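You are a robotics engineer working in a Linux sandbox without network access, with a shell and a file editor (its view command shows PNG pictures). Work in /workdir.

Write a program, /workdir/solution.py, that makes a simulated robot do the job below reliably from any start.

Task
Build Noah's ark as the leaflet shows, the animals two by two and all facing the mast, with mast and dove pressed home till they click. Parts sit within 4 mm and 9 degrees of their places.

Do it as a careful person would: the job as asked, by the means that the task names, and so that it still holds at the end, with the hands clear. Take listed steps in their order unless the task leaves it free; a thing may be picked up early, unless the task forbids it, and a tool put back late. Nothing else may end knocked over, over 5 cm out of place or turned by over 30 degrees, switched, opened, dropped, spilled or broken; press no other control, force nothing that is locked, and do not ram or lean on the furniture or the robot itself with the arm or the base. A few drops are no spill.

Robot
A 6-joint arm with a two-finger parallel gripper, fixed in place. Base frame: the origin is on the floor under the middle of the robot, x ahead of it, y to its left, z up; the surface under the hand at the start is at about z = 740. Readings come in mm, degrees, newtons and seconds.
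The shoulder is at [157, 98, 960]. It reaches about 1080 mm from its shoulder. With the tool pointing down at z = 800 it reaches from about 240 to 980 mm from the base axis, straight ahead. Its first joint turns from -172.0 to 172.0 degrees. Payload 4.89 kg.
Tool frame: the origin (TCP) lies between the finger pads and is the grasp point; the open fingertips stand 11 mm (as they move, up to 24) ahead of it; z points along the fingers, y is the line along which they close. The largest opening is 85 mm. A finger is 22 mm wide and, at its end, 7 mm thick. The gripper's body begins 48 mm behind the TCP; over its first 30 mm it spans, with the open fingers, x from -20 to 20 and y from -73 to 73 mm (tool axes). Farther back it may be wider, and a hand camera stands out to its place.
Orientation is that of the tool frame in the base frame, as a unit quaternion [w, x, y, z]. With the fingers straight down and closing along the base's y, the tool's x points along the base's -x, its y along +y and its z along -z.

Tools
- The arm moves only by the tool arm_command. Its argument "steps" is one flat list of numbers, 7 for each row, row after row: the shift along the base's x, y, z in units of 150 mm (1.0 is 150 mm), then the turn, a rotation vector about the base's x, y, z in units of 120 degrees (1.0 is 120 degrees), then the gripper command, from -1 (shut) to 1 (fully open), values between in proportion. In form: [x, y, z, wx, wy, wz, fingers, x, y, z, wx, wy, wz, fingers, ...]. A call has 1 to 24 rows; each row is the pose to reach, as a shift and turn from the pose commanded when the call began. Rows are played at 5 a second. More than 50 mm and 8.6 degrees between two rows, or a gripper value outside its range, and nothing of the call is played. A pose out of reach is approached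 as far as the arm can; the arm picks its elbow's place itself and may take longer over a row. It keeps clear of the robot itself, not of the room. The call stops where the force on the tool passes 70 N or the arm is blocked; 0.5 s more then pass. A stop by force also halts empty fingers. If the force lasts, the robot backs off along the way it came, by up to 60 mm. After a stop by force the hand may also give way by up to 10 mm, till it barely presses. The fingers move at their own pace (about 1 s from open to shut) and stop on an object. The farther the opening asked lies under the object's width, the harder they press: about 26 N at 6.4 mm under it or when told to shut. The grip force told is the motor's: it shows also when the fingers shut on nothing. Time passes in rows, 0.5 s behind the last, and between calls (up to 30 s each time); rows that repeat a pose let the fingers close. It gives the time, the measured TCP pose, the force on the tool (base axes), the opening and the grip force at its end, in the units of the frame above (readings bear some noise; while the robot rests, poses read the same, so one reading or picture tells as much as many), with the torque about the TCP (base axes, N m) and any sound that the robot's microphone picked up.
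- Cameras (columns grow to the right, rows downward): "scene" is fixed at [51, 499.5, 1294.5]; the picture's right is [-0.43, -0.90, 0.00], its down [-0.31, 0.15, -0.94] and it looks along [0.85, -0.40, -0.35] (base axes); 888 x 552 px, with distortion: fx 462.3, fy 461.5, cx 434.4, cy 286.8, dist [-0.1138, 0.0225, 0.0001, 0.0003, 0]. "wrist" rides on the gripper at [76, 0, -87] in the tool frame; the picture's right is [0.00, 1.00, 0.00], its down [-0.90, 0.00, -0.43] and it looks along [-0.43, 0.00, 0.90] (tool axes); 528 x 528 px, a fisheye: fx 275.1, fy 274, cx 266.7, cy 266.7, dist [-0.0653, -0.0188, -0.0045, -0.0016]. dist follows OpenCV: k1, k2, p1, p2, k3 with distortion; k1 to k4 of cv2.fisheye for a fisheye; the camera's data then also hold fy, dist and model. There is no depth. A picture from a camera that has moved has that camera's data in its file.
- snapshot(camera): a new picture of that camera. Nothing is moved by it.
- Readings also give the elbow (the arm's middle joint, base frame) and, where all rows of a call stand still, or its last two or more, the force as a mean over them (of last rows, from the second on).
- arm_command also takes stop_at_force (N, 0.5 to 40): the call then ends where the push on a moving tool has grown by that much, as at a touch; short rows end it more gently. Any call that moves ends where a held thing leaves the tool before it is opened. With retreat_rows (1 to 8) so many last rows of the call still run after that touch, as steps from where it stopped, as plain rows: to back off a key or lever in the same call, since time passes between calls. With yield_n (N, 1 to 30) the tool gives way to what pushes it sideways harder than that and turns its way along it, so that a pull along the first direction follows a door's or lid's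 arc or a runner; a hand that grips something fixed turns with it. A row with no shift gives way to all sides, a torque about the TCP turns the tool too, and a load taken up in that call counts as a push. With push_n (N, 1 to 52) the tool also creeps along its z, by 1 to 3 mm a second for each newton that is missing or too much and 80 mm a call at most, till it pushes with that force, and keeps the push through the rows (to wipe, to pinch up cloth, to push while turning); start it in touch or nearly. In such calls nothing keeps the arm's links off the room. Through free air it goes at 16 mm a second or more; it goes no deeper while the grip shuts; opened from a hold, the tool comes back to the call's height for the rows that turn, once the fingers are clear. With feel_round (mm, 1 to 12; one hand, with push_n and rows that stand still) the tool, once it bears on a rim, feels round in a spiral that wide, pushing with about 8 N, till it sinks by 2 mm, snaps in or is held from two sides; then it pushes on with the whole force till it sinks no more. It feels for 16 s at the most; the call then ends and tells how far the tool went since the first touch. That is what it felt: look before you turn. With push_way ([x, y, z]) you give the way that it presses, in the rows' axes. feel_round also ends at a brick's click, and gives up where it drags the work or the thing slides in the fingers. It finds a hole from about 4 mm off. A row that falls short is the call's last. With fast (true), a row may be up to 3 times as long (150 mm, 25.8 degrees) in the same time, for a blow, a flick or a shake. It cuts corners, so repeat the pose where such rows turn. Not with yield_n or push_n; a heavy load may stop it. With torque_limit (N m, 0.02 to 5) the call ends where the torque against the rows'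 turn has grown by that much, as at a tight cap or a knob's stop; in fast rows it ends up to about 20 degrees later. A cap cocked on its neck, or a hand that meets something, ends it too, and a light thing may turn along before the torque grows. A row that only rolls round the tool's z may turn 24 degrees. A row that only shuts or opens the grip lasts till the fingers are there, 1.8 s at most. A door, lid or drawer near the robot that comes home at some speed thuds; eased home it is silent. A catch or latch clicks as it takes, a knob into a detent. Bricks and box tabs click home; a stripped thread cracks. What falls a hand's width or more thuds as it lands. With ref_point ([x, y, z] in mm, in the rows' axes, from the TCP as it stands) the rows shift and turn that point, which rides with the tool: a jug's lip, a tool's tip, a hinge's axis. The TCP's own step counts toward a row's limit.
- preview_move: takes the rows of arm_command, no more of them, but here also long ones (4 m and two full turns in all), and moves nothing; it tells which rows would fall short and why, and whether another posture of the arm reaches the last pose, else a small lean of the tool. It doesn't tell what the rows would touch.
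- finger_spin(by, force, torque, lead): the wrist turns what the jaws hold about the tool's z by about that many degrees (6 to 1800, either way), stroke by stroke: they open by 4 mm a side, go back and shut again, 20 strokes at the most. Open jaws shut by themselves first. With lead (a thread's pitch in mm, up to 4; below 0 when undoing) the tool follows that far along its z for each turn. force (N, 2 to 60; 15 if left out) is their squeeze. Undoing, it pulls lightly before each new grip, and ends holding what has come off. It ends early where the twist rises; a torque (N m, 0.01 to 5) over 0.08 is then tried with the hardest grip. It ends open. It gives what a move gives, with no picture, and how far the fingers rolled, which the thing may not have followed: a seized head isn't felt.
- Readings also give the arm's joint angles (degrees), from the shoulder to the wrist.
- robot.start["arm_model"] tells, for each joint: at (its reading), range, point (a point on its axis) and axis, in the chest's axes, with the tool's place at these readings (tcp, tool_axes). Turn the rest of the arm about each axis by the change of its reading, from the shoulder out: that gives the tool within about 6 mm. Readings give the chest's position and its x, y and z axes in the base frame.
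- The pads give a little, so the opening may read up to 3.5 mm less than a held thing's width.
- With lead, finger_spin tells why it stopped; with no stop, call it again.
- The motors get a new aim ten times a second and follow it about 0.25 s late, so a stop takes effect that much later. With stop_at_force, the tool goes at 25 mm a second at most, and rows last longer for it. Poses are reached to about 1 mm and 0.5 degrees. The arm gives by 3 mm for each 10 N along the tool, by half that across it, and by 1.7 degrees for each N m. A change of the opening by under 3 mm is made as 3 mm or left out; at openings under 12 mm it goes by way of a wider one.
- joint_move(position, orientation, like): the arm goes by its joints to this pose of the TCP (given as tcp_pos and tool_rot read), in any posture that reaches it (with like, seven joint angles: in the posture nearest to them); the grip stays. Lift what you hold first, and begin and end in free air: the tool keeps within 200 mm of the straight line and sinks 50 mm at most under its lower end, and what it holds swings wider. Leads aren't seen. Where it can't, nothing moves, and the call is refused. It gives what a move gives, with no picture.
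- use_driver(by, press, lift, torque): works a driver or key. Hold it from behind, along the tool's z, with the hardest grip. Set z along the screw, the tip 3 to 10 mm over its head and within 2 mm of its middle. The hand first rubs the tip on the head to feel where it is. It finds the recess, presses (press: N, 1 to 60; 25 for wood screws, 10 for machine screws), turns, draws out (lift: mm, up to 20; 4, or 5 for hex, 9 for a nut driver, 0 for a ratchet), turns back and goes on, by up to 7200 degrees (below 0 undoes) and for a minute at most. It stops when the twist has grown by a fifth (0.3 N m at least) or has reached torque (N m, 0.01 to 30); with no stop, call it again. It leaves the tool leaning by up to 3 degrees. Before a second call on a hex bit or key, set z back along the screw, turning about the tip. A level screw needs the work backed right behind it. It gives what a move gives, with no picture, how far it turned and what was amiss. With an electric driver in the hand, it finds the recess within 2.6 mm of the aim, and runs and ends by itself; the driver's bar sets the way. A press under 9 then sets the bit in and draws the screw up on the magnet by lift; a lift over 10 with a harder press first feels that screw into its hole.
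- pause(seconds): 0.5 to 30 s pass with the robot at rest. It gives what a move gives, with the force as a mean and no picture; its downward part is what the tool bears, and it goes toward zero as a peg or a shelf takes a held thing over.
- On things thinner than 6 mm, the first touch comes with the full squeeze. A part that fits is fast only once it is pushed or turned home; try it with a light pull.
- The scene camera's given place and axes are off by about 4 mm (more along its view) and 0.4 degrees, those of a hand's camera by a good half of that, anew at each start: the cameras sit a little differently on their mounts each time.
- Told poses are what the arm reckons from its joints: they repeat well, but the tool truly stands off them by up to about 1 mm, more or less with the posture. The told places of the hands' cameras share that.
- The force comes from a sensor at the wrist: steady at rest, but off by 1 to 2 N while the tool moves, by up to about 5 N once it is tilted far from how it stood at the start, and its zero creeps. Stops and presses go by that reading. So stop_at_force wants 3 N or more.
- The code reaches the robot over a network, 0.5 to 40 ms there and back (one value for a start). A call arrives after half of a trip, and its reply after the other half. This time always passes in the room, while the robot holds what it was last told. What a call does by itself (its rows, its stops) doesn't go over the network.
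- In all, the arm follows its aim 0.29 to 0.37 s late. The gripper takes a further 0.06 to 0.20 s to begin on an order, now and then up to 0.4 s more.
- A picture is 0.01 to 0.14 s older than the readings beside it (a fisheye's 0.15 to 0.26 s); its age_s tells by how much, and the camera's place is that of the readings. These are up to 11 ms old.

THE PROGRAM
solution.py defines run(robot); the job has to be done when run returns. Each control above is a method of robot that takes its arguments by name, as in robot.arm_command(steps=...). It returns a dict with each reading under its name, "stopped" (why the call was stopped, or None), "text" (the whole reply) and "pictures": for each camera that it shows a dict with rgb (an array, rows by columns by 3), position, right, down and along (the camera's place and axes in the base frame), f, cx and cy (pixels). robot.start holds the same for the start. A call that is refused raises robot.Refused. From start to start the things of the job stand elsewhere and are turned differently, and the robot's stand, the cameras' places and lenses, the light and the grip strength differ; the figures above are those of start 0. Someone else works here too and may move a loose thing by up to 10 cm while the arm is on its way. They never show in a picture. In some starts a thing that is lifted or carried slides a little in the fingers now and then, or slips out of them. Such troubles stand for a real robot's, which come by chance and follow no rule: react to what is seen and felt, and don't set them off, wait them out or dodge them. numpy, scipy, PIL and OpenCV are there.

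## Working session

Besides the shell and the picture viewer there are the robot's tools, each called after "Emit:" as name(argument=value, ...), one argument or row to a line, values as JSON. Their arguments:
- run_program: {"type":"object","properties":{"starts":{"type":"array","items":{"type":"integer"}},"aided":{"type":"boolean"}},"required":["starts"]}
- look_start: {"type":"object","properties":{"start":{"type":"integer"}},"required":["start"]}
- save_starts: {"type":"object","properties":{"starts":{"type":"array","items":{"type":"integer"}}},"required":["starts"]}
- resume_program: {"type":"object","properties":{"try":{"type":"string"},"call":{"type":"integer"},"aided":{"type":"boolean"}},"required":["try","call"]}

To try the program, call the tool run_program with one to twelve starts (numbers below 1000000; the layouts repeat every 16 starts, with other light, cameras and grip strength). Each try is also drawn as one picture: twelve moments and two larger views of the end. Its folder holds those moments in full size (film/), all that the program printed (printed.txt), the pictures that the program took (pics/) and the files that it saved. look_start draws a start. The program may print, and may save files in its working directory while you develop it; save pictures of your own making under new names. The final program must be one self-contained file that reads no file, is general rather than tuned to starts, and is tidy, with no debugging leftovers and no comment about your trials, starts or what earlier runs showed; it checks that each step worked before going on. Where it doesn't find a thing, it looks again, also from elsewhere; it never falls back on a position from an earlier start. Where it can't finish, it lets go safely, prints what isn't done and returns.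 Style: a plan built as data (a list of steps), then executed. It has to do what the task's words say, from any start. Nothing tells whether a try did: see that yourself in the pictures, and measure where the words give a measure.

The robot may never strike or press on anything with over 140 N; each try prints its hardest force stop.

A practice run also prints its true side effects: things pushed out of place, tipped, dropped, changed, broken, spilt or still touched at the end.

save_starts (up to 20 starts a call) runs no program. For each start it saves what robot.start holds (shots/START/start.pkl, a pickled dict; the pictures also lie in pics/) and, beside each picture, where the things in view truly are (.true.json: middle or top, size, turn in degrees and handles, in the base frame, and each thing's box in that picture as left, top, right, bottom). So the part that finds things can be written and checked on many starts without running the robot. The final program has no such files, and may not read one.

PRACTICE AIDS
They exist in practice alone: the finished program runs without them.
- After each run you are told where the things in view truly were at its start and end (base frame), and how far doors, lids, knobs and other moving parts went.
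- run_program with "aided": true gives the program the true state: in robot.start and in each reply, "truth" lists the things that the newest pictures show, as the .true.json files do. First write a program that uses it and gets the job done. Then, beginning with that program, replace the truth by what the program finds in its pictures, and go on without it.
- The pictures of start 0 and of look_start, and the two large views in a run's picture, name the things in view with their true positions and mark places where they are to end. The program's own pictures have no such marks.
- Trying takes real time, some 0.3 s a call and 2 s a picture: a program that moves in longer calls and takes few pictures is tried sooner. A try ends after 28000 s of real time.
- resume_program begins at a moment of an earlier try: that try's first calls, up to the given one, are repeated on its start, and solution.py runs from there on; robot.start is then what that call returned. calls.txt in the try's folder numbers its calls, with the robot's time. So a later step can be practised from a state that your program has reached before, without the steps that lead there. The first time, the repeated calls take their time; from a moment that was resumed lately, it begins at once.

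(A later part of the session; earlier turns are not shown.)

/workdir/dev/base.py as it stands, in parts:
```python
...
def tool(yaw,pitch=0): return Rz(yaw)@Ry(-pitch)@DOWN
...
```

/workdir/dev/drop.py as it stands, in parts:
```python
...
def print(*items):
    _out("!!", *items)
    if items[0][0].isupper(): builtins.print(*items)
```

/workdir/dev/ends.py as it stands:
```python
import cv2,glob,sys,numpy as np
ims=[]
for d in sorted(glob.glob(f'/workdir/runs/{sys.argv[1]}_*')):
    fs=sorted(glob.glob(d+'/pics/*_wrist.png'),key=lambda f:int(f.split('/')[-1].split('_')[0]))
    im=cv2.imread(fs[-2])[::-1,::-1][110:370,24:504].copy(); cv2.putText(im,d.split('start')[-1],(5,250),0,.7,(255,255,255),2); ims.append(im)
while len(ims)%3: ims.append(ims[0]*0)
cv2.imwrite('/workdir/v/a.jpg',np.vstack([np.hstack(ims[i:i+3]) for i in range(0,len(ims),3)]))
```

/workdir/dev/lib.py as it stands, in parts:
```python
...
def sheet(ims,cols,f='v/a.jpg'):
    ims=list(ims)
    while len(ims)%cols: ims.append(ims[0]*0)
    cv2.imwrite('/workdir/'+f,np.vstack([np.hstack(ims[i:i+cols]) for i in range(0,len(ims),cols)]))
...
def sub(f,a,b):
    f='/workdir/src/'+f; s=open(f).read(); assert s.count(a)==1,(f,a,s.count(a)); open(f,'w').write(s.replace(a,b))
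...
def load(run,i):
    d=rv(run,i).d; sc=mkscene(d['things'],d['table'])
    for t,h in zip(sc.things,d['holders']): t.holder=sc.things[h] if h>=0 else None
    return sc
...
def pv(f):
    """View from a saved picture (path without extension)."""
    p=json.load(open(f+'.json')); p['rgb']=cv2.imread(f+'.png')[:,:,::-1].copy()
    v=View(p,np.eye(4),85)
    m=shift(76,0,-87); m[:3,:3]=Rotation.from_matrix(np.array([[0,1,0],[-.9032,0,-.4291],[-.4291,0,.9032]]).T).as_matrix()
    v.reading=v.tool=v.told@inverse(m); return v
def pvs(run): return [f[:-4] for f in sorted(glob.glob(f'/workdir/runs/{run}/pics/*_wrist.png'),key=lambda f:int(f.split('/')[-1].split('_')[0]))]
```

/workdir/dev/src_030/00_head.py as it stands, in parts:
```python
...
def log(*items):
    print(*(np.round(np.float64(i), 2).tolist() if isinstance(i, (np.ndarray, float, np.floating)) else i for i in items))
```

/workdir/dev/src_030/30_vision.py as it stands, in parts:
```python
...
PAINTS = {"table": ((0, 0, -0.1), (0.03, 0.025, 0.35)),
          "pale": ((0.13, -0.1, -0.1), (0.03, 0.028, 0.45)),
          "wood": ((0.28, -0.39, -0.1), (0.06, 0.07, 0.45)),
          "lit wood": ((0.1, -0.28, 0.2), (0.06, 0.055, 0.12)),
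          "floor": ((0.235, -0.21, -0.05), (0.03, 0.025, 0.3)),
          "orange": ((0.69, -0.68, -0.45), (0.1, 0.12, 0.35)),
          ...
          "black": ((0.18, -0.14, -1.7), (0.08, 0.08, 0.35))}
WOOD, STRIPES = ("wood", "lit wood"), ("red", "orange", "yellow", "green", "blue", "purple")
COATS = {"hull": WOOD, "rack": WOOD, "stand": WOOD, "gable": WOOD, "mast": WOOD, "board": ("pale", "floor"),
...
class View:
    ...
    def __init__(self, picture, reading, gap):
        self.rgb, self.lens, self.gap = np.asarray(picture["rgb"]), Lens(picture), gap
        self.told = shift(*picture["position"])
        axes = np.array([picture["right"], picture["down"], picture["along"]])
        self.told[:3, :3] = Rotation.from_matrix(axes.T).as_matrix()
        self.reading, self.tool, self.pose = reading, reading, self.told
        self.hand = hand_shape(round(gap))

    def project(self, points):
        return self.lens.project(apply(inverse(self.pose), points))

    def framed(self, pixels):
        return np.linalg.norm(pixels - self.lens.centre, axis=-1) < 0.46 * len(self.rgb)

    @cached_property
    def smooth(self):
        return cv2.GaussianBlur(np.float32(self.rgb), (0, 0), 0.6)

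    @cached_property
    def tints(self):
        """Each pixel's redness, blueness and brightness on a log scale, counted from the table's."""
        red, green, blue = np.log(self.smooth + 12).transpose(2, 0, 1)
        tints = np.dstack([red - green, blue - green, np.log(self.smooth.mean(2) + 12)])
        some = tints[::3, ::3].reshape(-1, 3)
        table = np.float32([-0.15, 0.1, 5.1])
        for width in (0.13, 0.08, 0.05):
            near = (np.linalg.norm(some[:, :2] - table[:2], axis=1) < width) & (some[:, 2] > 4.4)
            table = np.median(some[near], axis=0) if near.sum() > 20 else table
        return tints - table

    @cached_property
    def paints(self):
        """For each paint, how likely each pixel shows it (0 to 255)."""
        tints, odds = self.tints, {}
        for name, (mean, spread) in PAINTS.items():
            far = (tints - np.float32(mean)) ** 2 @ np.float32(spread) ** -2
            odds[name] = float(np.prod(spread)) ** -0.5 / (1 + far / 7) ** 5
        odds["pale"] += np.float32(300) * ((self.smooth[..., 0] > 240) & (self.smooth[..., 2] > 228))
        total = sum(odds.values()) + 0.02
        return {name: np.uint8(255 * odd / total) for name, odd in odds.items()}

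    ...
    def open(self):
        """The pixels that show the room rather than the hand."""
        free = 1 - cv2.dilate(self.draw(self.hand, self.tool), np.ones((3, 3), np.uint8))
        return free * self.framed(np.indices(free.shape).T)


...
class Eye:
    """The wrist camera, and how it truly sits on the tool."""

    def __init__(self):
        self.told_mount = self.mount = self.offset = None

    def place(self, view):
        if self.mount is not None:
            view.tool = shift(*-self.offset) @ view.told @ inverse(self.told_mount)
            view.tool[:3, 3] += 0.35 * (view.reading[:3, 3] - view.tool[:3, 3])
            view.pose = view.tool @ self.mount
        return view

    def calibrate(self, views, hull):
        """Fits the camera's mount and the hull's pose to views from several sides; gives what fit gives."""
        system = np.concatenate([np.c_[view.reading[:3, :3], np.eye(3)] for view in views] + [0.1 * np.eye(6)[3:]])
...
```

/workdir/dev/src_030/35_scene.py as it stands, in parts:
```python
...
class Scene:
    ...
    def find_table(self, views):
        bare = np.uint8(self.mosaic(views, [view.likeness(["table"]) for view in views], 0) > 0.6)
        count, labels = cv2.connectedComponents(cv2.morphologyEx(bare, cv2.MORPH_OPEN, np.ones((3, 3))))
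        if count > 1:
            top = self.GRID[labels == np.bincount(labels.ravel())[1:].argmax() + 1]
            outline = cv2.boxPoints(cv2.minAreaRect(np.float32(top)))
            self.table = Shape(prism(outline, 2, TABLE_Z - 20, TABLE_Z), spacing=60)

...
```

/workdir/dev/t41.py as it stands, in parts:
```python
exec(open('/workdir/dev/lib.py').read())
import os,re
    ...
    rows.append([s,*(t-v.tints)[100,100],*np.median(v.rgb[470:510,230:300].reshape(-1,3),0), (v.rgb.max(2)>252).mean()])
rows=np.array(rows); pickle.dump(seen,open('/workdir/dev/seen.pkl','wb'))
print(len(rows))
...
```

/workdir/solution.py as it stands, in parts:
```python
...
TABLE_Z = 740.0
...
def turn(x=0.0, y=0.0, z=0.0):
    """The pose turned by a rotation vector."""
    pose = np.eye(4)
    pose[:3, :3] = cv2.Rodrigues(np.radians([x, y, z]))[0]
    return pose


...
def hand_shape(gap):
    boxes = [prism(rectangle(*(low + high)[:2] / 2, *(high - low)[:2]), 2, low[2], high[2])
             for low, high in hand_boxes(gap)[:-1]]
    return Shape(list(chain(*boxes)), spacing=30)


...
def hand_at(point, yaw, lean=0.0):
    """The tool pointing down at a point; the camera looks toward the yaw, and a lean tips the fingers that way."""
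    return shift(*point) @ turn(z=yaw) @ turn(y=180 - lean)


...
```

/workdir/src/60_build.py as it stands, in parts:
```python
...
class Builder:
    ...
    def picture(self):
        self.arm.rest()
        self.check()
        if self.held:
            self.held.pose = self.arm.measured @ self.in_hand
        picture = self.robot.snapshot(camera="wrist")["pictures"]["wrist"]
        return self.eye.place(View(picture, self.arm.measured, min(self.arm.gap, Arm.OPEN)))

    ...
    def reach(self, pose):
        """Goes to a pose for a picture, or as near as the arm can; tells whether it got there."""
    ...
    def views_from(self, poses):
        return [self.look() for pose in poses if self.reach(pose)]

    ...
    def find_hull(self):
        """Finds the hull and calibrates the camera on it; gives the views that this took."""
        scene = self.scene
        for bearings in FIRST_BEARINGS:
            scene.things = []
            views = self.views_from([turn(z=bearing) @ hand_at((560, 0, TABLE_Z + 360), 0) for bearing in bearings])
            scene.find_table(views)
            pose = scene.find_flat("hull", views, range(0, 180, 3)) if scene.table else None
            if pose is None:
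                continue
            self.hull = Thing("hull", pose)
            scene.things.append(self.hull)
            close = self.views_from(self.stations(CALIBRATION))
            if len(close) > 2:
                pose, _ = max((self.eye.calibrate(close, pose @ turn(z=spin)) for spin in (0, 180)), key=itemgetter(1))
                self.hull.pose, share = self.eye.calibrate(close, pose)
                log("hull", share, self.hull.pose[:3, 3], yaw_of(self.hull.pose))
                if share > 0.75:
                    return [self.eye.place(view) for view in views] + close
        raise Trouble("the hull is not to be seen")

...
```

```bash
cd /workdir && cat > dev/t42.py <<'E'
exec(open('/workdir/dev/lib.py').read())
seen=pickle.load(open('/workdir/dev/seen.pkl','rb'))
ims=[]
for s in [112,96,80,64,48,32,35,20,94,39]:
    d,fs=seen[s]
    im=cv2.imread(fs[0]+'.png'); m=im.max(2)>8
    print(s,im[m].mean(0)[::-1], json.load(open(fs[0]+'.json'))['position'], cv2.imread(fs[0].replace('wrist','scene')+'.png').mean((0,1))[::-1])
    im=cv2.resize(im[::-1,::-1],(300,300)); cv2.putText(im,str(s),(5,25),0,.7,(255,255,255),2); ims.append(im)
sheet(ims,5)
for s in range(1000,1020):
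    im=cv2.imread(f'/workdir/shots/{s}/pics/000_wrist.png'); m=im.max(2)>8
    print(s,im[m].mean(0)[::-1], json.load(open(f'/workdir/shots/{s}/pics/000_wrist.json'))['position'])
E
timeout 300 python dev/t42.py
```

```text
112 [105.26 143.04 159.28] [477.3, 93.7, 1170.2] [147.78 144.08 127.45]
96 [141.9  138.5  129.45] [464.0, -208.6, 1187.1] [133.89 124.53 110.16]
80 [140.88 137.56 132.91] [446.1, 220.0, 1174.3] [159.14 153.02 148.08]
64 [143.75 137.51 124.04] [392.9, 242.3, 1148.4] [142.35 131.92 116.01]
48 [143.21 145.22 139.55] [480.6, 69.2, 1103.0] [148.35 142.56 129.51]
32 [107.94  97.11  84.41] [281.9, 244.8, 1118.4] [131.91 125.59 112.28]
35 [111.85 117.59 110.33] [360.2, 334.5, 1081.8] [130.54 122.54 110.65]
20 [152.31 159.58 159.48] [290.8, 447.5, 1142.2] [164.66 156.85 137.86]
94 [156.76 140.18 119.34] [527.1, -28.5, 1143.4] [156.09 150.63 134.94]
39 [165.66 148.63 128.02] [411.9, -47.0, 1127.1] [150.61 139.45 122.56]
1000 [142.28 128.22 114.68] [324.6, -268.9, 1186.3]
1001 [138.22 133.15 124.17] [416.5, -293.2, 1125.4]
1002 [96.83 95.54 92.37] [286.6, 346.5, 1186.8]
1003 [122.9  121.07 115.24] [97.7, 583.9, 1123.0]
1004 [149.62 143.1  126.35] [295.5, 438.3, 1187.0]
1005 [113.92 109.1  100.85] [244.5, 335.3, 1167.4]
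1006 [124.44 109.67  90.69] [494.7, 100.4, 1139.4]
1007 [158.8  153.06 140.03] [296.7, 247.5, 1082.1]
1008 [160.26 155.73 133.32] [380.0, -255.7, 1164.9]
1009 [133.64 134.61 128.66] [360.1, 420.0, 1142.9]
1010 [114.97 110.98 102.1 ] [303.7, 257.0, 1084.7]
1011 [135.05 129.56 122.82] [447.0, 121.5, 1122.4]
1012 [128.84 118.25 107.35] [401.0, 254.5, 1169.0]
1013 [160.1  148.37 133.19] [409.0, 361.7, 1189.9]
1014 [154.59 143.27 130.15] [483.7, 25.7, 1161.4]
1015 [141.17 126.85 108.77] [462.3, -230.7, 1143.4]
1016 [118.84 104.13  87.16] [370.9, -45.7, 1117.7]
1017 [145.92 137.37 125.84] [400.4, -67.3, 1118.3]
1018 [148.42 143.43 131.47] [320.2, 177.8, 1168.3]
1019 [142.1  131.77 116.79] [311.2, 446.5, 1135.3]
```

View /workdir/v/a.jpg

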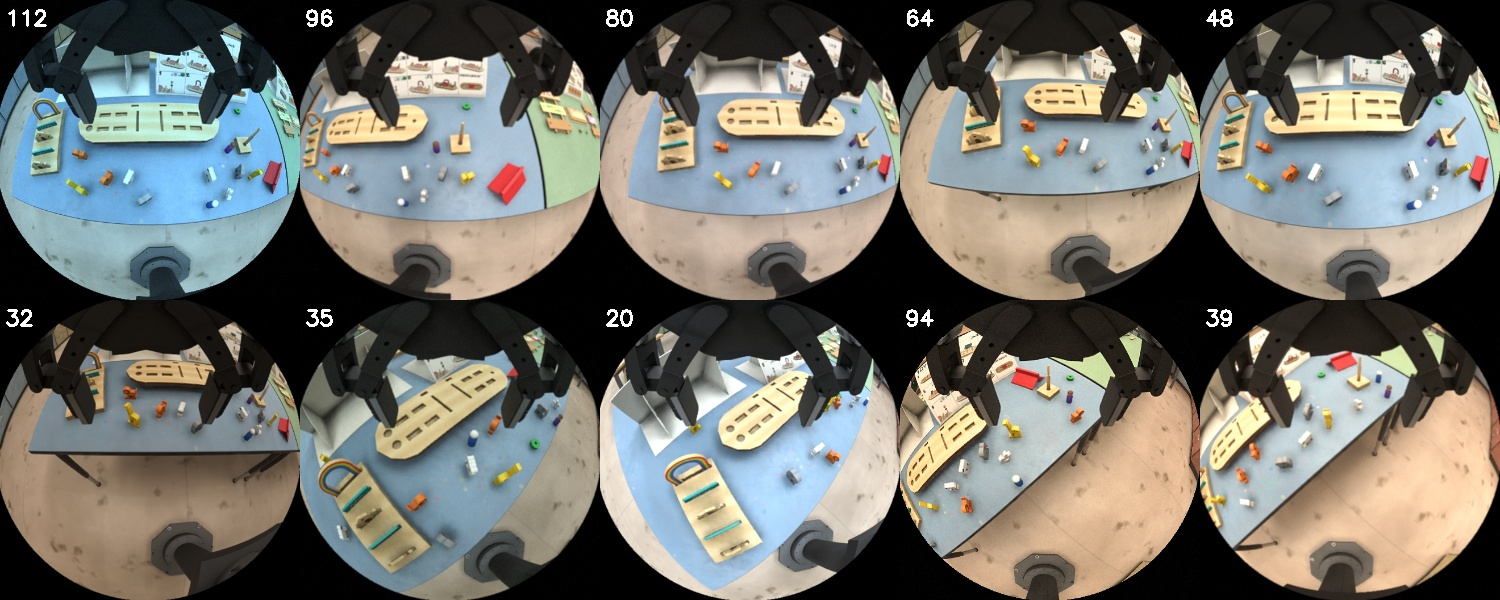

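Emit:
save_starts(
  starts=[1020,1021,1022,1023,1024,1025,1026,1027,1028,1029,1030,1031,1032,1033,1034,1035,1036,1037,1038,1039],
)

```text
shots/1020: start.pkl, pics/000_scene.true.json, pics/000_wrist.true.json
shots/1021: start.pkl, pics/000_scene.true.json, pics/000_wrist.true.json
shots/1022: start.pkl, pics/000_scene.true.json, pics/000_wrist.true.json
shots/1023: start.pkl, pics/000_scene.true.json, pics/000_wrist.true.json
shots/1024: start.pkl, pics/000_scene.true.json, pics/000_wrist.true.json
shots/1025: start.pkl, pics/000_scene.true.json, pics/000_wrist.true.json
shots/1026: start.pkl, pics/000_scene.true.json, pics/000_wrist.true.json
shots/1027: start.pkl, pics/000_scene.true.json, pics/000_wrist.true.json
shots/1028: start.pkl, pics/000_scene.true.json, pics/000_wrist.true.json
shots/1029: start.pkl, pics/000_scene.true.json, pics/000_wrist.true.json
shots/1030: start.pkl, pics/000_scene.true.json, pics/000_wrist.true.json
shots/1031: start.pkl, pics/000_scene.true.json, pics/000_wrist.true.json
shots/1032: start.pkl, pics/000_scene.true.json, pics/000_wrist.true.json
shots/1033: start.pkl, pics/000_scene.true.json, pics/000_wrist.true.json
shots/1034: start.pkl, pics/000_scene.true.json, pics/000_wrist.true.json
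shots/1035: start.pkl, pics/000_scene.true.json, pics/000_wrist.true.json
shots/1036: start.pkl, pics/000_scene.true.json, pics/000_wrist.true.json
shots/1037: start.pkl, pics/000_scene.true.json, pics/000_wrist.true.json
shots/1038: start.pkl, pics/000_scene.true.json, pics/000_wrist.true.json
shots/1039: start.pkl, pics/000_scene.true.json, pics/000_wrist.true.json
```

Emit:
save_starts(
  starts=[1040,1041,1042,1043,1044,1045,1046,1047,1048,1049,1050,1051,1052,1053,1054,1055,1056,1057,1058,1059],
)

```text
shots/1040: start.pkl, pics/000_scene.true.json, pics/000_wrist.true.json
shots/1041: start.pkl, pics/000_scene.true.json, pics/000_wrist.true.json
shots/1042: start.pkl, pics/000_scene.true.json, pics/000_wrist.true.json
shots/1043: start.pkl, pics/000_scene.true.json, pics/000_wrist.true.json
shots/1044: start.pkl, pics/000_scene.true.json, pics/000_wrist.true.json
shots/1045: start.pkl, pics/000_scene.true.json, pics/000_wrist.true.json
shots/1046: start.pkl, pics/000_scene.true.json, pics/000_wrist.true.json
shots/1047: start.pkl, pics/000_scene.true.json, pics/000_wrist.true.json
shots/1048: start.pkl, pics/000_scene.true.json, pics/000_wrist.true.json
shots/1049: start.pkl, pics/000_scene.true.json, pics/000_wrist.true.json
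shots/1050: start.pkl, pics/000_scene.true.json, pics/000_wrist.true.json
shots/1051: start.pkl, pics/000_scene.true.json, pics/000_wrist.true.json
shots/1052: start.pkl, pics/000_scene.true.json, pics/000_wrist.true.json
shots/1053: start.pkl, pics/000_scene.true.json, pics/000_wrist.true.json
shots/1054: start.pkl, pics/000_scene.true.json, pics/000_wrist.true.json
shots/1055: start.pkl, pics/000_scene.true.json, pics/000_wrist.true.json
shots/1056: start.pkl, pics/000_scene.true.json, pics/000_wrist.true.json
shots/1057: start.pkl, pics/000_scene.true.json, pics/000_wrist.true.json
shots/1058: start.pkl, pics/000_scene.true.json, pics/000_wrist.true.json
shots/1059: start.pkl, pics/000_scene.true.json, pics/000_wrist.true.json
```

Emit:
save_starts(
  starts=[1060,1061,1062,1063,1064,1065,1066,1067,1068,1069,1070,1071,1072,1073,1074,1075,1076,1077,1078,1079],
)

```text
shots/1060: start.pkl, pics/000_scene.true.json, pics/000_wrist.true.json
shots/1061: start.pkl, pics/000_scene.true.json, pics/000_wrist.true.json
shots/1062: start.pkl, pics/000_scene.true.json, pics/000_wrist.true.json
shots/1063: start.pkl, pics/000_scene.true.json, pics/000_wrist.true.json
shots/1064: start.pkl, pics/000_scene.true.json, pics/000_wrist.true.json
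shots/1065: start.pkl, pics/000_scene.true.json, pics/000_wrist.true.json
shots/1066: start.pkl, pics/000_scene.true.json, pics/000_wrist.true.json
shots/1067: start.pkl, pics/000_scene.true.json, pics/000_wrist.true.json
shots/1068: start.pkl, pics/000_scene.true.json, pics/000_wrist.true.json
shots/1069: start.pkl, pics/000_scene.true.json, pics/000_wrist.true.json
shots/1070: start.pkl, pics/000_scene.true.json, pics/000_wrist.true.json
shots/1071: start.pkl, pics/000_scene.true.json, pics/000_wrist.true.json
shots/1072: start.pkl, pics/000_scene.true.json, pics/000_wrist.true.json
shots/1073: start.pkl, pics/000_scene.true.json, pics/000_wrist.true.json
shots/1074: start.pkl, pics/000_scene.true.json, pics/000_wrist.true.json
shots/1075: start.pkl, pics/000_scene.true.json, pics/000_wrist.true.json
shots/1076: start.pkl, pics/000_scene.true.json, pics/000_wrist.true.json
shots/1077: start.pkl, pics/000_scene.true.json, pics/000_wrist.true.json
shots/1078: start.pkl, pics/000_scene.true.json, pics/000_wrist.true.json
shots/1079: start.pkl, pics/000_scene.true.json, pics/000_wrist.true.json
```

Emit:
save_starts(
  starts=[1080,1081,1082,1083,1084,1085,1086,1087,1088,1089,1090,1091,1092,1093,1094,1095,1096,1097,1098,1099],
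)

```text
shots/1080: start.pkl, pics/000_scene.true.json, pics/000_wrist.true.json
shots/1081: start.pkl, pics/000_scene.true.json, pics/000_wrist.true.json
shots/1082: start.pkl, pics/000_scene.true.json, pics/000_wrist.true.json
shots/1083: start.pkl, pics/000_scene.true.json, pics/000_wrist.true.json
shots/1084: start.pkl, pics/000_scene.true.json, pics/000_wrist.true.json
shots/1085: start.pkl, pics/000_scene.true.json, pics/000_wrist.true.json
shots/1086: start.pkl, pics/000_scene.true.json, pics/000_wrist.true.json
shots/1087: start.pkl, pics/000_scene.true.json, pics/000_wrist.true.json
shots/1088: start.pkl, pics/000_scene.true.json, pics/000_wrist.true.json
shots/1089: start.pkl, pics/000_scene.true.json, pics/000_wrist.true.json
shots/1090: start.pkl, pics/000_scene.true.json, pics/000_wrist.true.json
shots/1091: start.pkl, pics/000_scene.true.json, pics/000_wrist.true.json
shots/1092: start.pkl, pics/000_scene.true.json, pics/000_wrist.true.json
shots/1093: start.pkl, pics/000_scene.true.json, pics/000_wrist.true.json
shots/1094: start.pkl, pics/000_scene.true.json, pics/000_wrist.true.json
shots/1095: start.pkl, pics/000_scene.true.json, pics/000_wrist.true.json
shots/1096: start.pkl, pics/000_scene.true.json, pics/000_wrist.true.json
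shots/1097: start.pkl, pics/000_scene.true.json, pics/000_wrist.true.json
shots/1098: start.pkl, pics/000_scene.true.json, pics/000_wrist.true.json
shots/1099: start.pkl, pics/000_scene.true.json, pics/000_wrist.true.json
```

Emit:
save_starts(
  starts=[1100,1101,1102,1103,1104,1105,1106,1107,1108,1109,1110,1111,1112,1113,1114,1115,1116,1117,1118,1119],
)

```text
shots/1100: start.pkl, pics/000_scene.true.json, pics/000_wrist.true.json
shots/1101: start.pkl, pics/000_scene.true.json, pics/000_wrist.true.json
shots/1102: start.pkl, pics/000_scene.true.json, pics/000_wrist.true.json
shots/1103: start.pkl, pics/000_scene.true.json, pics/000_wrist.true.json
shots/1104: start.pkl, pics/000_scene.true.json, pics/000_wrist.true.json
shots/1105: start.pkl, pics/000_scene.true.json, pics/000_wrist.true.json
shots/1106: start.pkl, pics/000_scene.true.json, pics/000_wrist.true.json
shots/1107: start.pkl, pics/000_scene.true.json, pics/000_wrist.true.json
shots/1108: start.pkl, pics/000_scene.true.json, pics/000_wrist.true.json
shots/1109: start.pkl, pics/000_scene.true.json, pics/000_wrist.true.json
shots/1110: start.pkl, pics/000_scene.true.json, pics/000_wrist.true.json
shots/1111: start.pkl, pics/000_scene.true.json, pics/000_wrist.true.json
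shots/1112: start.pkl, pics/000_scene.true.json, pics/000_wrist.true.json
shots/1113: start.pkl, pics/000_scene.true.json, pics/000_wrist.true.json
shots/1114: start.pkl, pics/000_scene.true.json, pics/000_wrist.true.json
shots/1115: start.pkl, pics/000_scene.true.json, pics/000_wrist.true.json
shots/1116: start.pkl, pics/000_scene.true.json, pics/000_wrist.true.json
shots/1117: start.pkl, pics/000_scene.true.json, pics/000_wrist.true.json
shots/1118: start.pkl, pics/000_scene.true.json, pics/000_wrist.true.json
shots/1119: start.pkl, pics/000_scene.true.json, pics/000_wrist.true.json
```

Emit:
save_starts(
  starts=[1120,1121,1122,1123,1124,1125,1126,1127,1128,1129,1130,1131,1132,1133,1134,1135,1136,1137,1138,1139],
)

```text
shots/1120: start.pkl, pics/000_scene.true.json, pics/000_wrist.true.json
shots/1121: start.pkl, pics/000_scene.true.json, pics/000_wrist.true.json
shots/1122: start.pkl, pics/000_scene.true.json, pics/000_wrist.true.json
shots/1123: start.pkl, pics/000_scene.true.json, pics/000_wrist.true.json
shots/1124: start.pkl, pics/000_scene.true.json, pics/000_wrist.true.json
shots/1125: start.pkl, pics/000_scene.true.json, pics/000_wrist.true.json
shots/1126: start.pkl, pics/000_scene.true.json, pics/000_wrist.true.json
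shots/1127: start.pkl, pics/000_scene.true.json, pics/000_wrist.true.json
shots/1128: start.pkl, pics/000_scene.true.json, pics/000_wrist.true.json
shots/1129: start.pkl, pics/000_scene.true.json, pics/000_wrist.true.json
shots/1130: start.pkl, pics/000_scene.true.json, pics/000_wrist.true.json
shots/1131: start.pkl, pics/000_scene.true.json, pics/000_wrist.true.json
shots/1132: start.pkl, pics/000_scene.true.json, pics/000_wrist.true.json
shots/1133: start.pkl, pics/000_scene.true.json, pics/000_wrist.true.json
shots/1134: start.pkl, pics/000_scene.true.json, pics/000_wrist.true.json
shots/1135: start.pkl, pics/000_scene.true.json, pics/000_wrist.true.json
shots/1136: start.pkl, pics/000_scene.true.json, pics/000_wrist.true.json
shots/1137: start.pkl, pics/000_scene.true.json, pics/000_wrist.true.json
shots/1138: start.pkl, pics/000_scene.true.json, pics/000_wrist.true.json
shots/1139: start.pkl, pics/000_scene.true.json, pics/000_wrist.true.json
```

Emit:
save_starts(
  starts=[1140,1141,1142,1143,1144,1145,1146,1147,1148,1149,1150,1151,1152,1153,1154,1155,1156,1157,1158,1159],
)

```text
shots/1140: start.pkl, pics/000_scene.true.json, pics/000_wrist.true.json
shots/1141: start.pkl, pics/000_scene.true.json, pics/000_wrist.true.json
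shots/1142: start.pkl, pics/000_scene.true.json, pics/000_wrist.true.json
shots/1143: start.pkl, pics/000_scene.true.json, pics/000_wrist.true.json
shots/1144: start.pkl, pics/000_scene.true.json, pics/000_wrist.true.json
shots/1145: start.pkl, pics/000_scene.true.json, pics/000_wrist.true.json
shots/1146: start.pkl, pics/000_scene.true.json, pics/000_wrist.true.json
shots/1147: start.pkl, pics/000_scene.true.json, pics/000_wrist.true.json
shots/1148: start.pkl, pics/000_scene.true.json, pics/000_wrist.true.json
shots/1149: start.pkl, pics/000_scene.true.json, pics/000_wrist.true.json
shots/1150: start.pkl, pics/000_scene.true.json, pics/000_wrist.true.json
shots/1151: start.pkl, pics/000_scene.true.json, pics/000_wrist.true.json
shots/1152: start.pkl, pics/000_scene.true.json, pics/000_wrist.true.json
shots/1153: start.pkl, pics/000_scene.true.json, pics/000_wrist.true.json
shots/1154: start.pkl, pics/000_scene.true.json, pics/000_wrist.true.json
shots/1155: start.pkl, pics/000_scene.true.json, pics/000_wrist.true.json
shots/1156: start.pkl, pics/000_scene.true.json, pics/000_wrist.true.json
shots/1157: start.pkl, pics/000_scene.true.json, pics/000_wrist.true.json
shots/1158: start.pkl, pics/000_scene.true.json, pics/000_wrist.true.json
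shots/1159: start.pkl, pics/000_scene.true.json, pics/000_wrist.true.json
```

Emit:
save_starts(
  starts=[1160,1161,1162,1163,1164,1165,1166,1167,1168,1169,1170,1171,1172,1173,1174,1175,1176,1177,1178,1179],
)

```text
shots/1160: start.pkl, pics/000_scene.true.json, pics/000_wrist.true.json
shots/1161: start.pkl, pics/000_scene.true.json, pics/000_wrist.true.json
shots/1162: start.pkl, pics/000_scene.true.json, pics/000_wrist.true.json
shots/1163: start.pkl, pics/000_scene.true.json, pics/000_wrist.true.json
shots/1164: start.pkl, pics/000_scene.true.json, pics/000_wrist.true.json
shots/1165: start.pkl, pics/000_scene.true.json, pics/000_wrist.true.json
shots/1166: start.pkl, pics/000_scene.true.json, pics/000_wrist.true.json
shots/1167: start.pkl, pics/000_scene.true.json, pics/000_wrist.true.json
shots/1168: start.pkl, pics/000_scene.true.json, pics/000_wrist.true.json
shots/1169: start.pkl, pics/000_scene.true.json, pics/000_wrist.true.json
shots/1170: start.pkl, pics/000_scene.true.json, pics/000_wrist.true.json
shots/1171: start.pkl, pics/000_scene.true.json, pics/000_wrist.true.json
shots/1172: start.pkl, pics/000_scene.true.json, pics/000_wrist.true.json
shots/1173: start.pkl, pics/000_scene.true.json, pics/000_wrist.true.json
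shots/1174: start.pkl, pics/000_scene.true.json, pics/000_wrist.true.json
shots/1175: start.pkl, pics/000_scene.true.json, pics/000_wrist.true.json
shots/1176: start.pkl, pics/000_scene.true.json, pics/000_wrist.true.json
shots/1177: start.pkl, pics/000_scene.true.json, pics/000_wrist.true.json
shots/1178: start.pkl, pics/000_scene.true.json, pics/000_wrist.true.json
shots/1179: start.pkl, pics/000_scene.true.json, pics/000_wrist.true.json
```

Emit:
save_starts(
  starts=[1180,1181,1182,1183,1184,1185,1186,1187,1188,1189,1190,1191,1192,1193,1194,1195,1196,1197,1198,1199],
)

```text
shots/1180: start.pkl, pics/000_scene.true.json, pics/000_wrist.true.json
shots/1181: start.pkl, pics/000_scene.true.json, pics/000_wrist.true.json
shots/1182: start.pkl, pics/000_scene.true.json, pics/000_wrist.true.json
shots/1183: start.pkl, pics/000_scene.true.json, pics/000_wrist.true.json
shots/1184: start.pkl, pics/000_scene.true.json, pics/000_wrist.true.json
shots/1185: start.pkl, pics/000_scene.true.json, pics/000_wrist.true.json
shots/1186: start.pkl, pics/000_scene.true.json, pics/000_wrist.true.json
shots/1187: start.pkl, pics/000_scene.true.json, pics/000_wrist.true.json
shots/1188: start.pkl, pics/000_scene.true.json, pics/000_wrist.true.json
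shots/1189: start.pkl, pics/000_scene.true.json, pics/000_wrist.true.json
shots/1190: start.pkl, pics/000_scene.true.json, pics/000_wrist.true.json
shots/1191: start.pkl, pics/000_scene.true.json, pics/000_wrist.true.json
shots/1192: start.pkl, pics/000_scene.true.json, pics/000_wrist.true.json
shots/1193: start.pkl, pics/000_scene.true.json, pics/000_wrist.true.json
shots/1194: start.pkl, pics/000_scene.true.json, pics/000_wrist.true.json
shots/1195: start.pkl, pics/000_scene.true.json, pics/000_wrist.true.json
shots/1196: start.pkl, pics/000_scene.true.json, pics/000_wrist.true.json
shots/1197: start.pkl, pics/000_scene.true.json, pics/000_wrist.true.json
shots/1198: start.pkl, pics/000_scene.true.json, pics/000_wrist.true.json
shots/1199: start.pkl, pics/000_scene.true.json, pics/000_wrist.true.json
```

Emit:
save_starts(
  starts=[1200,1201,1202,1203,1204,1205,1206,1207,1208,1209,1210,1211,1212,1213,1214,1215,1216,1217,1218,1219],
)

```text
shots/1200: start.pkl, pics/000_scene.true.json, pics/000_wrist.true.json
shots/1201: start.pkl, pics/000_scene.true.json, pics/000_wrist.true.json
shots/1202: start.pkl, pics/000_scene.true.json, pics/000_wrist.true.json
shots/1203: start.pkl, pics/000_scene.true.json, pics/000_wrist.true.json
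shots/1204: start.pkl, pics/000_scene.true.json, pics/000_wrist.true.json
shots/1205: start.pkl, pics/000_scene.true.json, pics/000_wrist.true.json
shots/1206: start.pkl, pics/000_scene.true.json, pics/000_wrist.true.json
shots/1207: start.pkl, pics/000_scene.true.json, pics/000_wrist.true.json
shots/1208: start.pkl, pics/000_scene.true.json, pics/000_wrist.true.json
shots/1209: start.pkl, pics/000_scene.true.json, pics/000_wrist.true.json
shots/1210: start.pkl, pics/000_scene.true.json, pics/000_wrist.true.json
shots/1211: start.pkl, pics/000_scene.true.json, pics/000_wrist.true.json
shots/1212: start.pkl, pics/000_scene.true.json, pics/000_wrist.true.json
shots/1213: start.pkl, pics/000_scene.true.json, pics/000_wrist.true.json
shots/1214: start.pkl, pics/000_scene.true.json, pics/000_wrist.true.json
shots/1215: start.pkl, pics/000_scene.true.json, pics/000_wrist.true.json
shots/1216: start.pkl, pics/000_scene.true.json, pics/000_wrist.true.json
shots/1217: start.pkl, pics/000_scene.true.json, pics/000_wrist.true.json
shots/1218: start.pkl, pics/000_scene.true.json, pics/000_wrist.true.json
shots/1219: start.pkl, pics/000_scene.true.json, pics/000_wrist.true.json
```

Emit:
save_starts(
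  starts=[1220,1221,1222,1223,1224,1225,1226,1227,1228,1229,1230,1231,1232,1233,1234,1235,1236,1237,1238,1239],
)

```text
shots/1220: start.pkl, pics/000_scene.true.json, pics/000_wrist.true.json
shots/1221: start.pkl, pics/000_scene.true.json, pics/000_wrist.true.json
shots/1222: start.pkl, pics/000_scene.true.json, pics/000_wrist.true.json
shots/1223: start.pkl, pics/000_scene.true.json, pics/000_wrist.true.json
shots/1224: start.pkl, pics/000_scene.true.json, pics/000_wrist.true.json
shots/1225: start.pkl, pics/000_scene.true.json, pics/000_wrist.true.json
shots/1226: start.pkl, pics/000_scene.true.json, pics/000_wrist.true.json
shots/1227: start.pkl, pics/000_scene.true.json, pics/000_wrist.true.json
shots/1228: start.pkl, pics/000_scene.true.json, pics/000_wrist.true.json
shots/1229: start.pkl, pics/000_scene.true.json, pics/000_wrist.true.json
shots/1230: start.pkl, pics/000_scene.true.json, pics/000_wrist.true.json
shots/1231: start.pkl, pics/000_scene.true.json, pics/000_wrist.true.json
shots/1232: start.pkl, pics/000_scene.true.json, pics/000_wrist.true.json
shots/1233: start.pkl, pics/000_scene.true.json, pics/000_wrist.true.json
shots/1234: start.pkl, pics/000_scene.true.json, pics/000_wrist.true.json
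shots/1235: start.pkl, pics/000_scene.true.json, pics/000_wrist.true.json
shots/1236: start.pkl, pics/000_scene.true.json, pics/000_wrist.true.json
shots/1237: start.pkl, pics/000_scene.true.json, pics/000_wrist.true.json
shots/1238: start.pkl, pics/000_scene.true.json, pics/000_wrist.true.json
shots/1239: start.pkl, pics/000_scene.true.json, pics/000_wrist.true.json
```

Emit:
save_starts(
  starts=[1240,1241,1242,1243,1244,1245,1246,1247,1248,1249,1250,1251,1252,1253,1254,1255,1256,1257,1258,1259],
)

```text
shots/1240: start.pkl, pics/000_scene.true.json, pics/000_wrist.true.json
shots/1241: start.pkl, pics/000_scene.true.json, pics/000_wrist.true.json
shots/1242: start.pkl, pics/000_scene.true.json, pics/000_wrist.true.json
shots/1243: start.pkl, pics/000_scene.true.json, pics/000_wrist.true.json
shots/1244: start.pkl, pics/000_scene.true.json, pics/000_wrist.true.json
shots/1245: start.pkl, pics/000_scene.true.json, pics/000_wrist.true.json
shots/1246: start.pkl, pics/000_scene.true.json, pics/000_wrist.true.json
shots/1247: start.pkl, pics/000_scene.true.json, pics/000_wrist.true.json
shots/1248: start.pkl, pics/000_scene.true.json, pics/000_wrist.true.json
shots/1249: start.pkl, pics/000_scene.true.json, pics/000_wrist.true.json
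shots/1250: start.pkl, pics/000_scene.true.json, pics/000_wrist.true.json
shots/1251: start.pkl, pics/000_scene.true.json, pics/000_wrist.true.json
shots/1252: start.pkl, pics/000_scene.true.json, pics/000_wrist.true.json
shots/1253: start.pkl, pics/000_scene.true.json, pics/000_wrist.true.json
shots/1254: start.pkl, pics/000_scene.true.json, pics/000_wrist.true.json
shots/1255: start.pkl, pics/000_scene.true.json, pics/000_wrist.true.json
shots/1256: start.pkl, pics/000_scene.true.json, pics/000_wrist.true.json
shots/1257: start.pkl, pics/000_scene.true.json, pics/000_wrist.true.json
shots/1258: start.pkl, pics/000_scene.true.json, pics/000_wrist.true.json
shots/1259: start.pkl, pics/000_scene.true.json, pics/000_wrist.true.json
```

```bash
cd /workdir && cat > dev/t43.py <<'E'
import cv2,glob,numpy as np
np.set_printoptions(precision=2,suppress=True,linewidth=170)
rows=[]
for d in glob.glob('/workdir/shots/*'):
    s=int(d.split('/')[-1]); r=[s]
    for c in ('wrist','scene'):
        im=cv2.imread(f'{d}/pics/000_{c}.png'); m=im.max(2)>8; b,g,rr=im[m].mean(0); r+=[np.log(rr/g),np.log(b/g),g,(im.max(2)>252).mean()]
    rows.append(r)
rows=np.array(rows); print(len(rows))
for k in range(1,7):
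    o=rows[rows[:,k].argsort()]; print(k,np.percentile(rows[:,k],[5,50,95]),[(int(x[0]),round(x[k],2).item()) for x in list(o[:4])+list(o[-4:])])
E
timeout 200 python dev/t43.py
```

```text
276
1 [-0.01  0.05  0.12] [(1259, -0.06), (1035, -0.04), (1255, -0.04), (1133, -0.04), (1097, 0.15), (1037, 0.16), (1169, 0.18), (1056, 0.2)]
2 [-0.15 -0.1  -0.04] [(1073, -0.22), (1169, -0.2), (1097, -0.2), (1006, -0.19), (1248, -0.0), (1133, 0.0), (1092, 0.01), (1031, 0.01)]
3 [108.46 131.81 154.55] [(1062, 91.96), (1133, 92.67), (1136, 95.13), (1002, 95.54), (6, 159.53), (1, 162.18), (1183, 165.25), (1249, 166.01)]
4 [0.   0.01 0.07] [(1232, 0.0), (3, 0.0), (1036, 0.0), (1039, 0.0), (1072, 0.12), (1249, 0.14), (1183, 0.15), (1, 0.2)]
5 [-0.01  0.05  0.11] [(1133, -0.05), (1227, -0.04), (1252, -0.04), (1151, -0.03), (1036, 0.14), (4, 0.15), (1058, 0.16), (1168, 0.17)]
6 [-0.17 -0.11 -0.04] [(1193, -0.22), (1071, -0.2), (12, -0.2), (1215, -0.19), (1003, -0.01), (1248, -0.01), (1133, -0.0), (1244, 0.0)]
```

```bash
cd /workdir && cat > dev/t44.py <<'E'
exec(open('/workdir/dev/lib.py').read())
def raw(v):
    red, green, blue = np.log(v.smooth + 12).transpose(2, 0, 1)
    return np.dstack([red - green, blue - green, np.log(v.smooth.mean(2) + 12)])
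for f in pvs('032_start112'):
    v=pv(f); P=np.array([(x,y,740) for x in range(480,680,20) for y in range(-300,400,20)],float); q=v.project(P); k=v.framed(q); q=q[k].astype(int)
    m=v.rgb.reshape(-1,3).mean(0)
    print(f[-9:],len(q),np.median(raw(v)[q[:,1],q[:,0]],0) if len(q) else None, v.rgb[470:510,230:300].reshape(-1,3).mean(0), np.log(m[[0,2]]/m[1]))
for run in ('032_start111','032_start108','032_start114'):
    T=[]
    for f in pvs(run):
        v=pv(f); m=v.rgb.reshape(-1,3).mean(0); T.append([*(raw(v)-v.tints)[100,100],*np.log(m[[0,2]]/m[1])])
    T=np.array(T); print(run,len(T),T[0],T.mean(0),T.std(0),T.min(0),T.max(0))
E
timeout 300 python dev/t44.py; grep -n "View(" src/*.py; grep -n "Eye()" -B6 -A6 src/60_build.py; grep -n "def look" -A10 src/*.py | head -50
```

```text
000_wrist 350 [-0.42  0.24  5.21] [16.65 25.3  29.02] [-0.31  0.11]
003_wrist 279 [-0.43  0.25  5.22] [19.28 28.86 33.48] [-0.31  0.1 ]
007_wrist 343 [-0.42  0.24  5.14] [12.52 20.04 23.26] [-0.3   0.11]
011_wrist 112 [-0.42  0.25  5.18] [15.97 25.1  29.2 ] [-0.25  0.05]
014_wrist 54 [-0.42  0.24  5.18] [16.11 24.78 29.09] [-0.24  0.04]
018_wrist 235 [-0.43  0.25  5.15] [14.78 22.64 26.07] [-0.28  0.09]
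022_wrist 350 [-0.42  0.24  5.16] [14.97 23.04 25.99] [-0.31  0.11]
025_wrist 251 [-0.43  0.25  5.17] [18.5  27.7  32.02] [-0.3  0.1]
029_wrist 70 [-0.42  0.25  5.18] [18.96 29.07 34.26] [-0.26  0.07]
033_wrist 172 [-0.43  0.25  5.23] [19.45 29.13 33.59] [-0.28  0.08]
036_wrist 349 [-0.42  0.24  5.23] [18.11 27.23 31.23] [-0.31  0.11]
040_wrist 319 [-0.42  0.24  5.21] [14.02 22.13 25.82] [-0.29  0.1 ]
044_wrist 137 [-0.42  0.24  5.17] [16.67 25.24 29.02] [-0.25  0.06]
032_start111 94 [-0.1   0.06  5.26  0.05 -0.09] [-0.11  0.06  5.17  0.05 -0.08] [0.01 0.   0.06 0.05 0.04] [-0.12  0.06  5.02 -0.06 -0.14] [-0.1   0.07  5.33  0.22  0.02]
032_start108 101 [-0.09  0.05  5.32  0.09 -0.13] [-0.09  0.05  5.24  0.07 -0.09] [0.01 0.   0.07 0.05 0.04] [-0.1   0.04  5.01 -0.04 -0.15] [-0.07  0.06  5.4   0.24  0.  ]
032_start114 88 [-0.16  0.14  5.11  0.02 -0.02] [-0.17  0.14  5.03  0.01 -0.  ] [0.01 0.   0.07 0.06 0.04] [-0.18  0.13  4.86 -0.12 -0.06] [-0.15  0.15  5.16  0.16  0.11]
src/60_build.py:138:        return self.eye.place(View(picture, self.arm.measured, min(self.arm.gap, Arm.OPEN)))
79-
80-
81-class Builder:
82-    """Carries out the steps."""
83-
84-    def __init__(self, robot):
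85:        self.robot, self.arm, self.eye, self.scene = robot, Arm(robot), Eye(), Scene()
86-        self.hull, self.done, self.lost_at, self.drags = None, {}, [], Counter()
87-        self.held = self.grasp = self.in_hand = self.came_from = None
88-
89-    # ---- moving and looking
90-
91-    def planner(self, part=None, ignored=()):
src/60_build.py:140:    def look(self):
src/60_build.py-141-        """A picture, after which the things that have left their places are forgotten."""
src/60_build.py-142-        view = self.picture()
src/60_build.py-143-        for thing in self.scene.gone(view):
src/60_build.py-144-            if thing not in (self.held, self.hull) and not self.scene.is_outlined(view, thing):
src/60_build.py-145-                self.lose(thing)
src/60_build.py-146-        return view
src/60_build.py-147-
src/60_build.py-148-    def reach(self, pose):
src/60_build.py-149-        """Goes to a pose for a picture, or as near as the arm can; tells whether it got there."""
src/60_build.py-150-        inward, held = unit(self.arm.links.root[:2] - pose[:2, 3]), self.held
```

```bash
cd /workdir && cp -r src dev/src_032 && cp solution.py dev/final_032.py && cat > dev/e8.py <<'E'
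exec(open('/workdir/dev/lib.py').read())
sub('30_vision.py','''        self.hand = hand_shape(round(gap))

    def project''','''        self.hand, self.cast = hand_shape(round(gap)), None

    def project''')
sub('30_vision.py','''    @cached_property
    def tints(self):
        """Each pixel's redness, blueness and brightness on a log scale, counted from the table's."""
        red, green, blue = np.log(self.smooth + 12).transpose(2, 0, 1)
        tints = np.dstack([red - green, blue - green, np.log(self.smooth.mean(2) + 12)])
        some = tints[::3, ::3].reshape(-1, 3)
        table = np.float32([-0.15, 0.1, 5.1])
        for width in (0.13, 0.08, 0.05):
''','''    def raw_tints(self):
        """Each pixel's redness, blueness and brightness on a log scale."""
        red, green, blue = np.log(self.smooth + 12).transpose(2, 0, 1)
        return np.dstack([red - green, blue - green, np.log(self.smooth.mean(2) + 12)])

    @cached_property
    def tints(self):
        """The tints counted from the table's, which is looked for near the camera's colour cast."""
        tints, table = self.raw_tints(), np.float32([*self.cast, 5.1])
        some = tints[::3, ::3].reshape(-1, 3)
        for width in (0.1, 0.07, 0.05):
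''')
sub('30_vision.py','''        odds["pale"] += np.float32(300) * ((self.smooth[..., 0] > 240) & (self.smooth[..., 2] > 228))
''','''        red, green, blue = self.smooth.transpose(2, 0, 1)
        odds["pale"] += np.float32(300) * ((red > 240) & (blue > 228) | (green > 240) & (blue > 250))  # overexposed
''')
sub('30_vision.py','''    """The wrist camera, and how it truly sits on the tool."""

    def __init__(self):
        self.told_mount = self.mount = self.offset = None

    def place(self, view):
''','''    """The wrist camera: how it truly sits on the tool, and its colour cast."""

    def __init__(self):
        self.told_mount = self.mount = self.offset = self.cast = None

    def balance(self, views):
        """Takes as the cast the tint of the table at which all the commonest paints show in the views."""
        tints = np.concatenate([view.raw_tints()[::3, ::3].reshape(-1, 3) for view in views])
        bins = np.arange(-1.2, 1.2, 0.01)
        counts = cv2.GaussianBlur(np.histogram2d(*tints[tints[:, 2] > 4.4, :2].T, (bins, bins))[0], (0, 0), 3)
        shifted = [np.roll(counts, np.int32(np.multiply(PAINTS[paint][0][:2], -100)), (0, 1))
                   for paint in ("table", "floor", "pale", "wood")]
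        self.cast = bins[list(np.unravel_index(np.prod(shifted, axis=0).argmax(), counts.shape))]
        for view in views:
            self.place(view)

    def place(self, view):
        view.cast = self.cast
''')
sub('60_build.py','''for bearing in bearings])
            scene.find_table(views)''','''for bearing in bearings])
            if not views:
                continue
            self.eye.balance(views)
            scene.find_table(views)''')
E
python dev/e8.py; grep -n "def gone" -A22 src/35_scene.py; grep -n "smooth\|\.rgb" src/35_scene.py src/5*.py src/6*.py
cat > dev/t45.py <<'E'
exec(open('/workdir/dev/lib.py').read())
from multiprocessing import Pool
seen=pickle.load(open('/workdir/dev/seen.pkl','rb'))
def old(v):
    some=v.raw_tints()[::3,::3].reshape(-1,3); table=np.float32([-0.15,0.1,5.1])
    for width in (0.13, 0.08, 0.05):
        near = (np.linalg.norm(some[:, :2] - table[:2], axis=1) < width) & (some[:, 2] > 4.4)
        table = np.median(some[near], axis=0) if near.sum() > 20 else table
    return table
def one(a):
    s,fs,rest=a; vs=[pv(f) for f in fs]; e=Eye(); e.balance(vs); vs+=[e.place(pv(f)) for f in rest]
    d=max(np.abs((v.raw_tints()-v.tints)[9,9]-old(v)).max() for v in vs)
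    return [s,*e.cast,*(e.cast-(vs[0].raw_tints()-vs[0].tints)[9,9,:2]),d]
with Pool(4) as p:
    for jobs in ([(s,fs[1:4],fs[4::9]) for s,(d,fs) in seen.items()],[(s,[f'/workdir/shots/{s}/pics/000_wrist'],[]) for s in range(1000,1260)]):
        R=np.array(p.map(one,jobs)); print(R.min(0),R.max(0),R.mean(0)); print(R[R[:,5].argsort()][-4:])
E
timeout 500 python dev/t45.py
```

```text
351:    def gone(self, view):
352-        """The things in whose place a view shows the bare table."""
353-        bare, gone = view.likeness(["table"]), []
354-        for thing in self.things:
355-            if thing.holder is None and thing.name != "board":
356-                mask = view.draw(thing.shape, thing.pose)
357-                if bare[(mask & view.open) > 0].sum() > max(0.35 * mask.sum(), 150):
358-                    gone.append(thing)
359-        return gone
360-
361-
src/35_scene.py:124:        edges = cv2.Canny(np.uint8(view.smooth), 50, 100) & cv2.erode(bare & view.open, np.ones((7, 7)))
[16.   -0.43  0.   -0.01 -0.03  0.  ] [114.    -0.06   0.24   0.02   0.     0.24] [65.   -0.13  0.06  0.   -0.01  0.  ]
[[114.    -0.16   0.13   0.    -0.01   0.  ]
 [ 23.    -0.14   0.08   0.    -0.01   0.  ]
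 [ 20.    -0.19   0.14   0.01  -0.01   0.01]
 [112.    -0.43   0.24  -0.    -0.01   0.24]]
[1000.     -0.21   -0.03   -0.02   -0.02    0.  ] [1259.      0.03    0.16    0.01    0.01    0.18] [1129.5    -0.12    0.06   -0.     -0.01    0.  ]
[[1068.     -0.1     0.04   -0.     -0.01    0.  ]
 [1122.     -0.02   -0.02   -0.01   -0.01    0.  ]
 [1047.     -0.04    0.     -0.02   -0.01    0.  ]
 [1056.      0.03    0.     -0.     -0.01    0.18]]
```

```bash
cd /workdir && cat > dev/e9.py <<'E'
exec(open('/workdir/dev/lib.py').read())
sub('30_vision.py','''        self.told_mount = self.mount = self.offset = self.cast = None
''','''        self.told_mount = self.mount = self.offset = None
        self.cast = TABLE_TINT
''')
sub('30_vision.py','hand_shape(round(gap)), None','hand_shape(round(gap)), TABLE_TINT')
sub('30_vision.py','''WOOD, STRIPES =''','''TABLE_TINT = (-0.13, 0.07)  # the table's redness and blueness to a camera with no colour cast
WOOD, STRIPES =''')
sub('30_vision.py','''"""Takes as the cast the tint of the table at which all the commonest paints show in the views."""''','''"""Finds the cast: that tint of the table at which the commonest paints all show in the views."""''')
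sub('60_build.py','''            views = self.views_from([turn(z=bearing) @ hand_at((560, 0, TABLE_Z + 360), 0) for bearing in bearings])
''','''            poses = [turn(z=bearing) @ hand_at((560, 0, TABLE_Z + 360), 0) for bearing in bearings]
            views = [self.picture() for pose in poses if self.reach(pose)]
''')
E
python dev/e9.py && python dev/final.py && diff dev/final_032.py solution.py | head -90; python dev/ends.py 032
```

```text
2124 lines
466a467
> TABLE_TINT = (-0.13, 0.07)  # the table's redness and blueness to a camera with no colour cast
488c489
<         self.hand = hand_shape(round(gap))
---
>         self.hand, self.cast = hand_shape(round(gap)), TABLE_TINT
499a501,505
>     def raw_tints(self):
>         """Each pixel's redness, blueness and brightness on a log scale."""
>         red, green, blue = np.log(self.smooth + 12).transpose(2, 0, 1)
>         return np.dstack([red - green, blue - green, np.log(self.smooth.mean(2) + 12)])
> 
502,504c508,509
<         """Each pixel's redness, blueness and brightness on a log scale, counted from the table's."""
<         red, green, blue = np.log(self.smooth + 12).transpose(2, 0, 1)
<         tints = np.dstack([red - green, blue - green, np.log(self.smooth.mean(2) + 12)])
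---
>         """The tints counted from the table's, which is looked for near the camera's colour cast."""
>         tints, table = self.raw_tints(), np.float32([*self.cast, 5.1])
506,507c511
<         table = np.float32([-0.15, 0.1, 5.1])
<         for width in (0.13, 0.08, 0.05):
---
>         for width in (0.1, 0.07, 0.05):
519c523,524
<         odds["pale"] += np.float32(300) * ((self.smooth[..., 0] > 240) & (self.smooth[..., 2] > 228))
---
>         red, green, blue = self.smooth.transpose(2, 0, 1)
>         odds["pale"] += np.float32(300) * ((red > 240) & (blue > 228) | (green > 240) & (blue > 250))  # overexposed
664c669
<     """The wrist camera, and how it truly sits on the tool."""
---
>     """The wrist camera: how it truly sits on the tool, and its colour cast."""
667a673,684
>         self.cast = TABLE_TINT
> 
>     def balance(self, views):
>         """Finds the cast: that tint of the table at which the commonest paints all show in the views."""
>         tints = np.concatenate([view.raw_tints()[::3, ::3].reshape(-1, 3) for view in views])
>         bins = np.arange(-1.2, 1.2, 0.01)
>         counts = cv2.GaussianBlur(np.histogram2d(*tints[tints[:, 2] > 4.4, :2].T, (bins, bins))[0], (0, 0), 3)
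>         shifted = [np.roll(counts, np.int32(np.multiply(PAINTS[paint][0][:2], -100)), (0, 1))
>                    for paint in ("table", "floor", "pale", "wood")]
>         self.cast = bins[list(np.unravel_index(np.prod(shifted, axis=0).argmax(), counts.shape))]
>         for view in views:
>             self.place(view)
669a687
>         view.cast = self.cast
1722c1740,1744
<             views = self.views_from([turn(z=bearing) @ hand_at((560, 0, TABLE_Z + 360), 0) for bearing in bearings])
---
>             poses = [turn(z=bearing) @ hand_at((560, 0, TABLE_Z + 360), 0) for bearing in bearings]
>             views = [self.picture() for pose in poses if self.reach(pose)]
>             if not views:
>                 continue
>             self.eye.balance(views)
```

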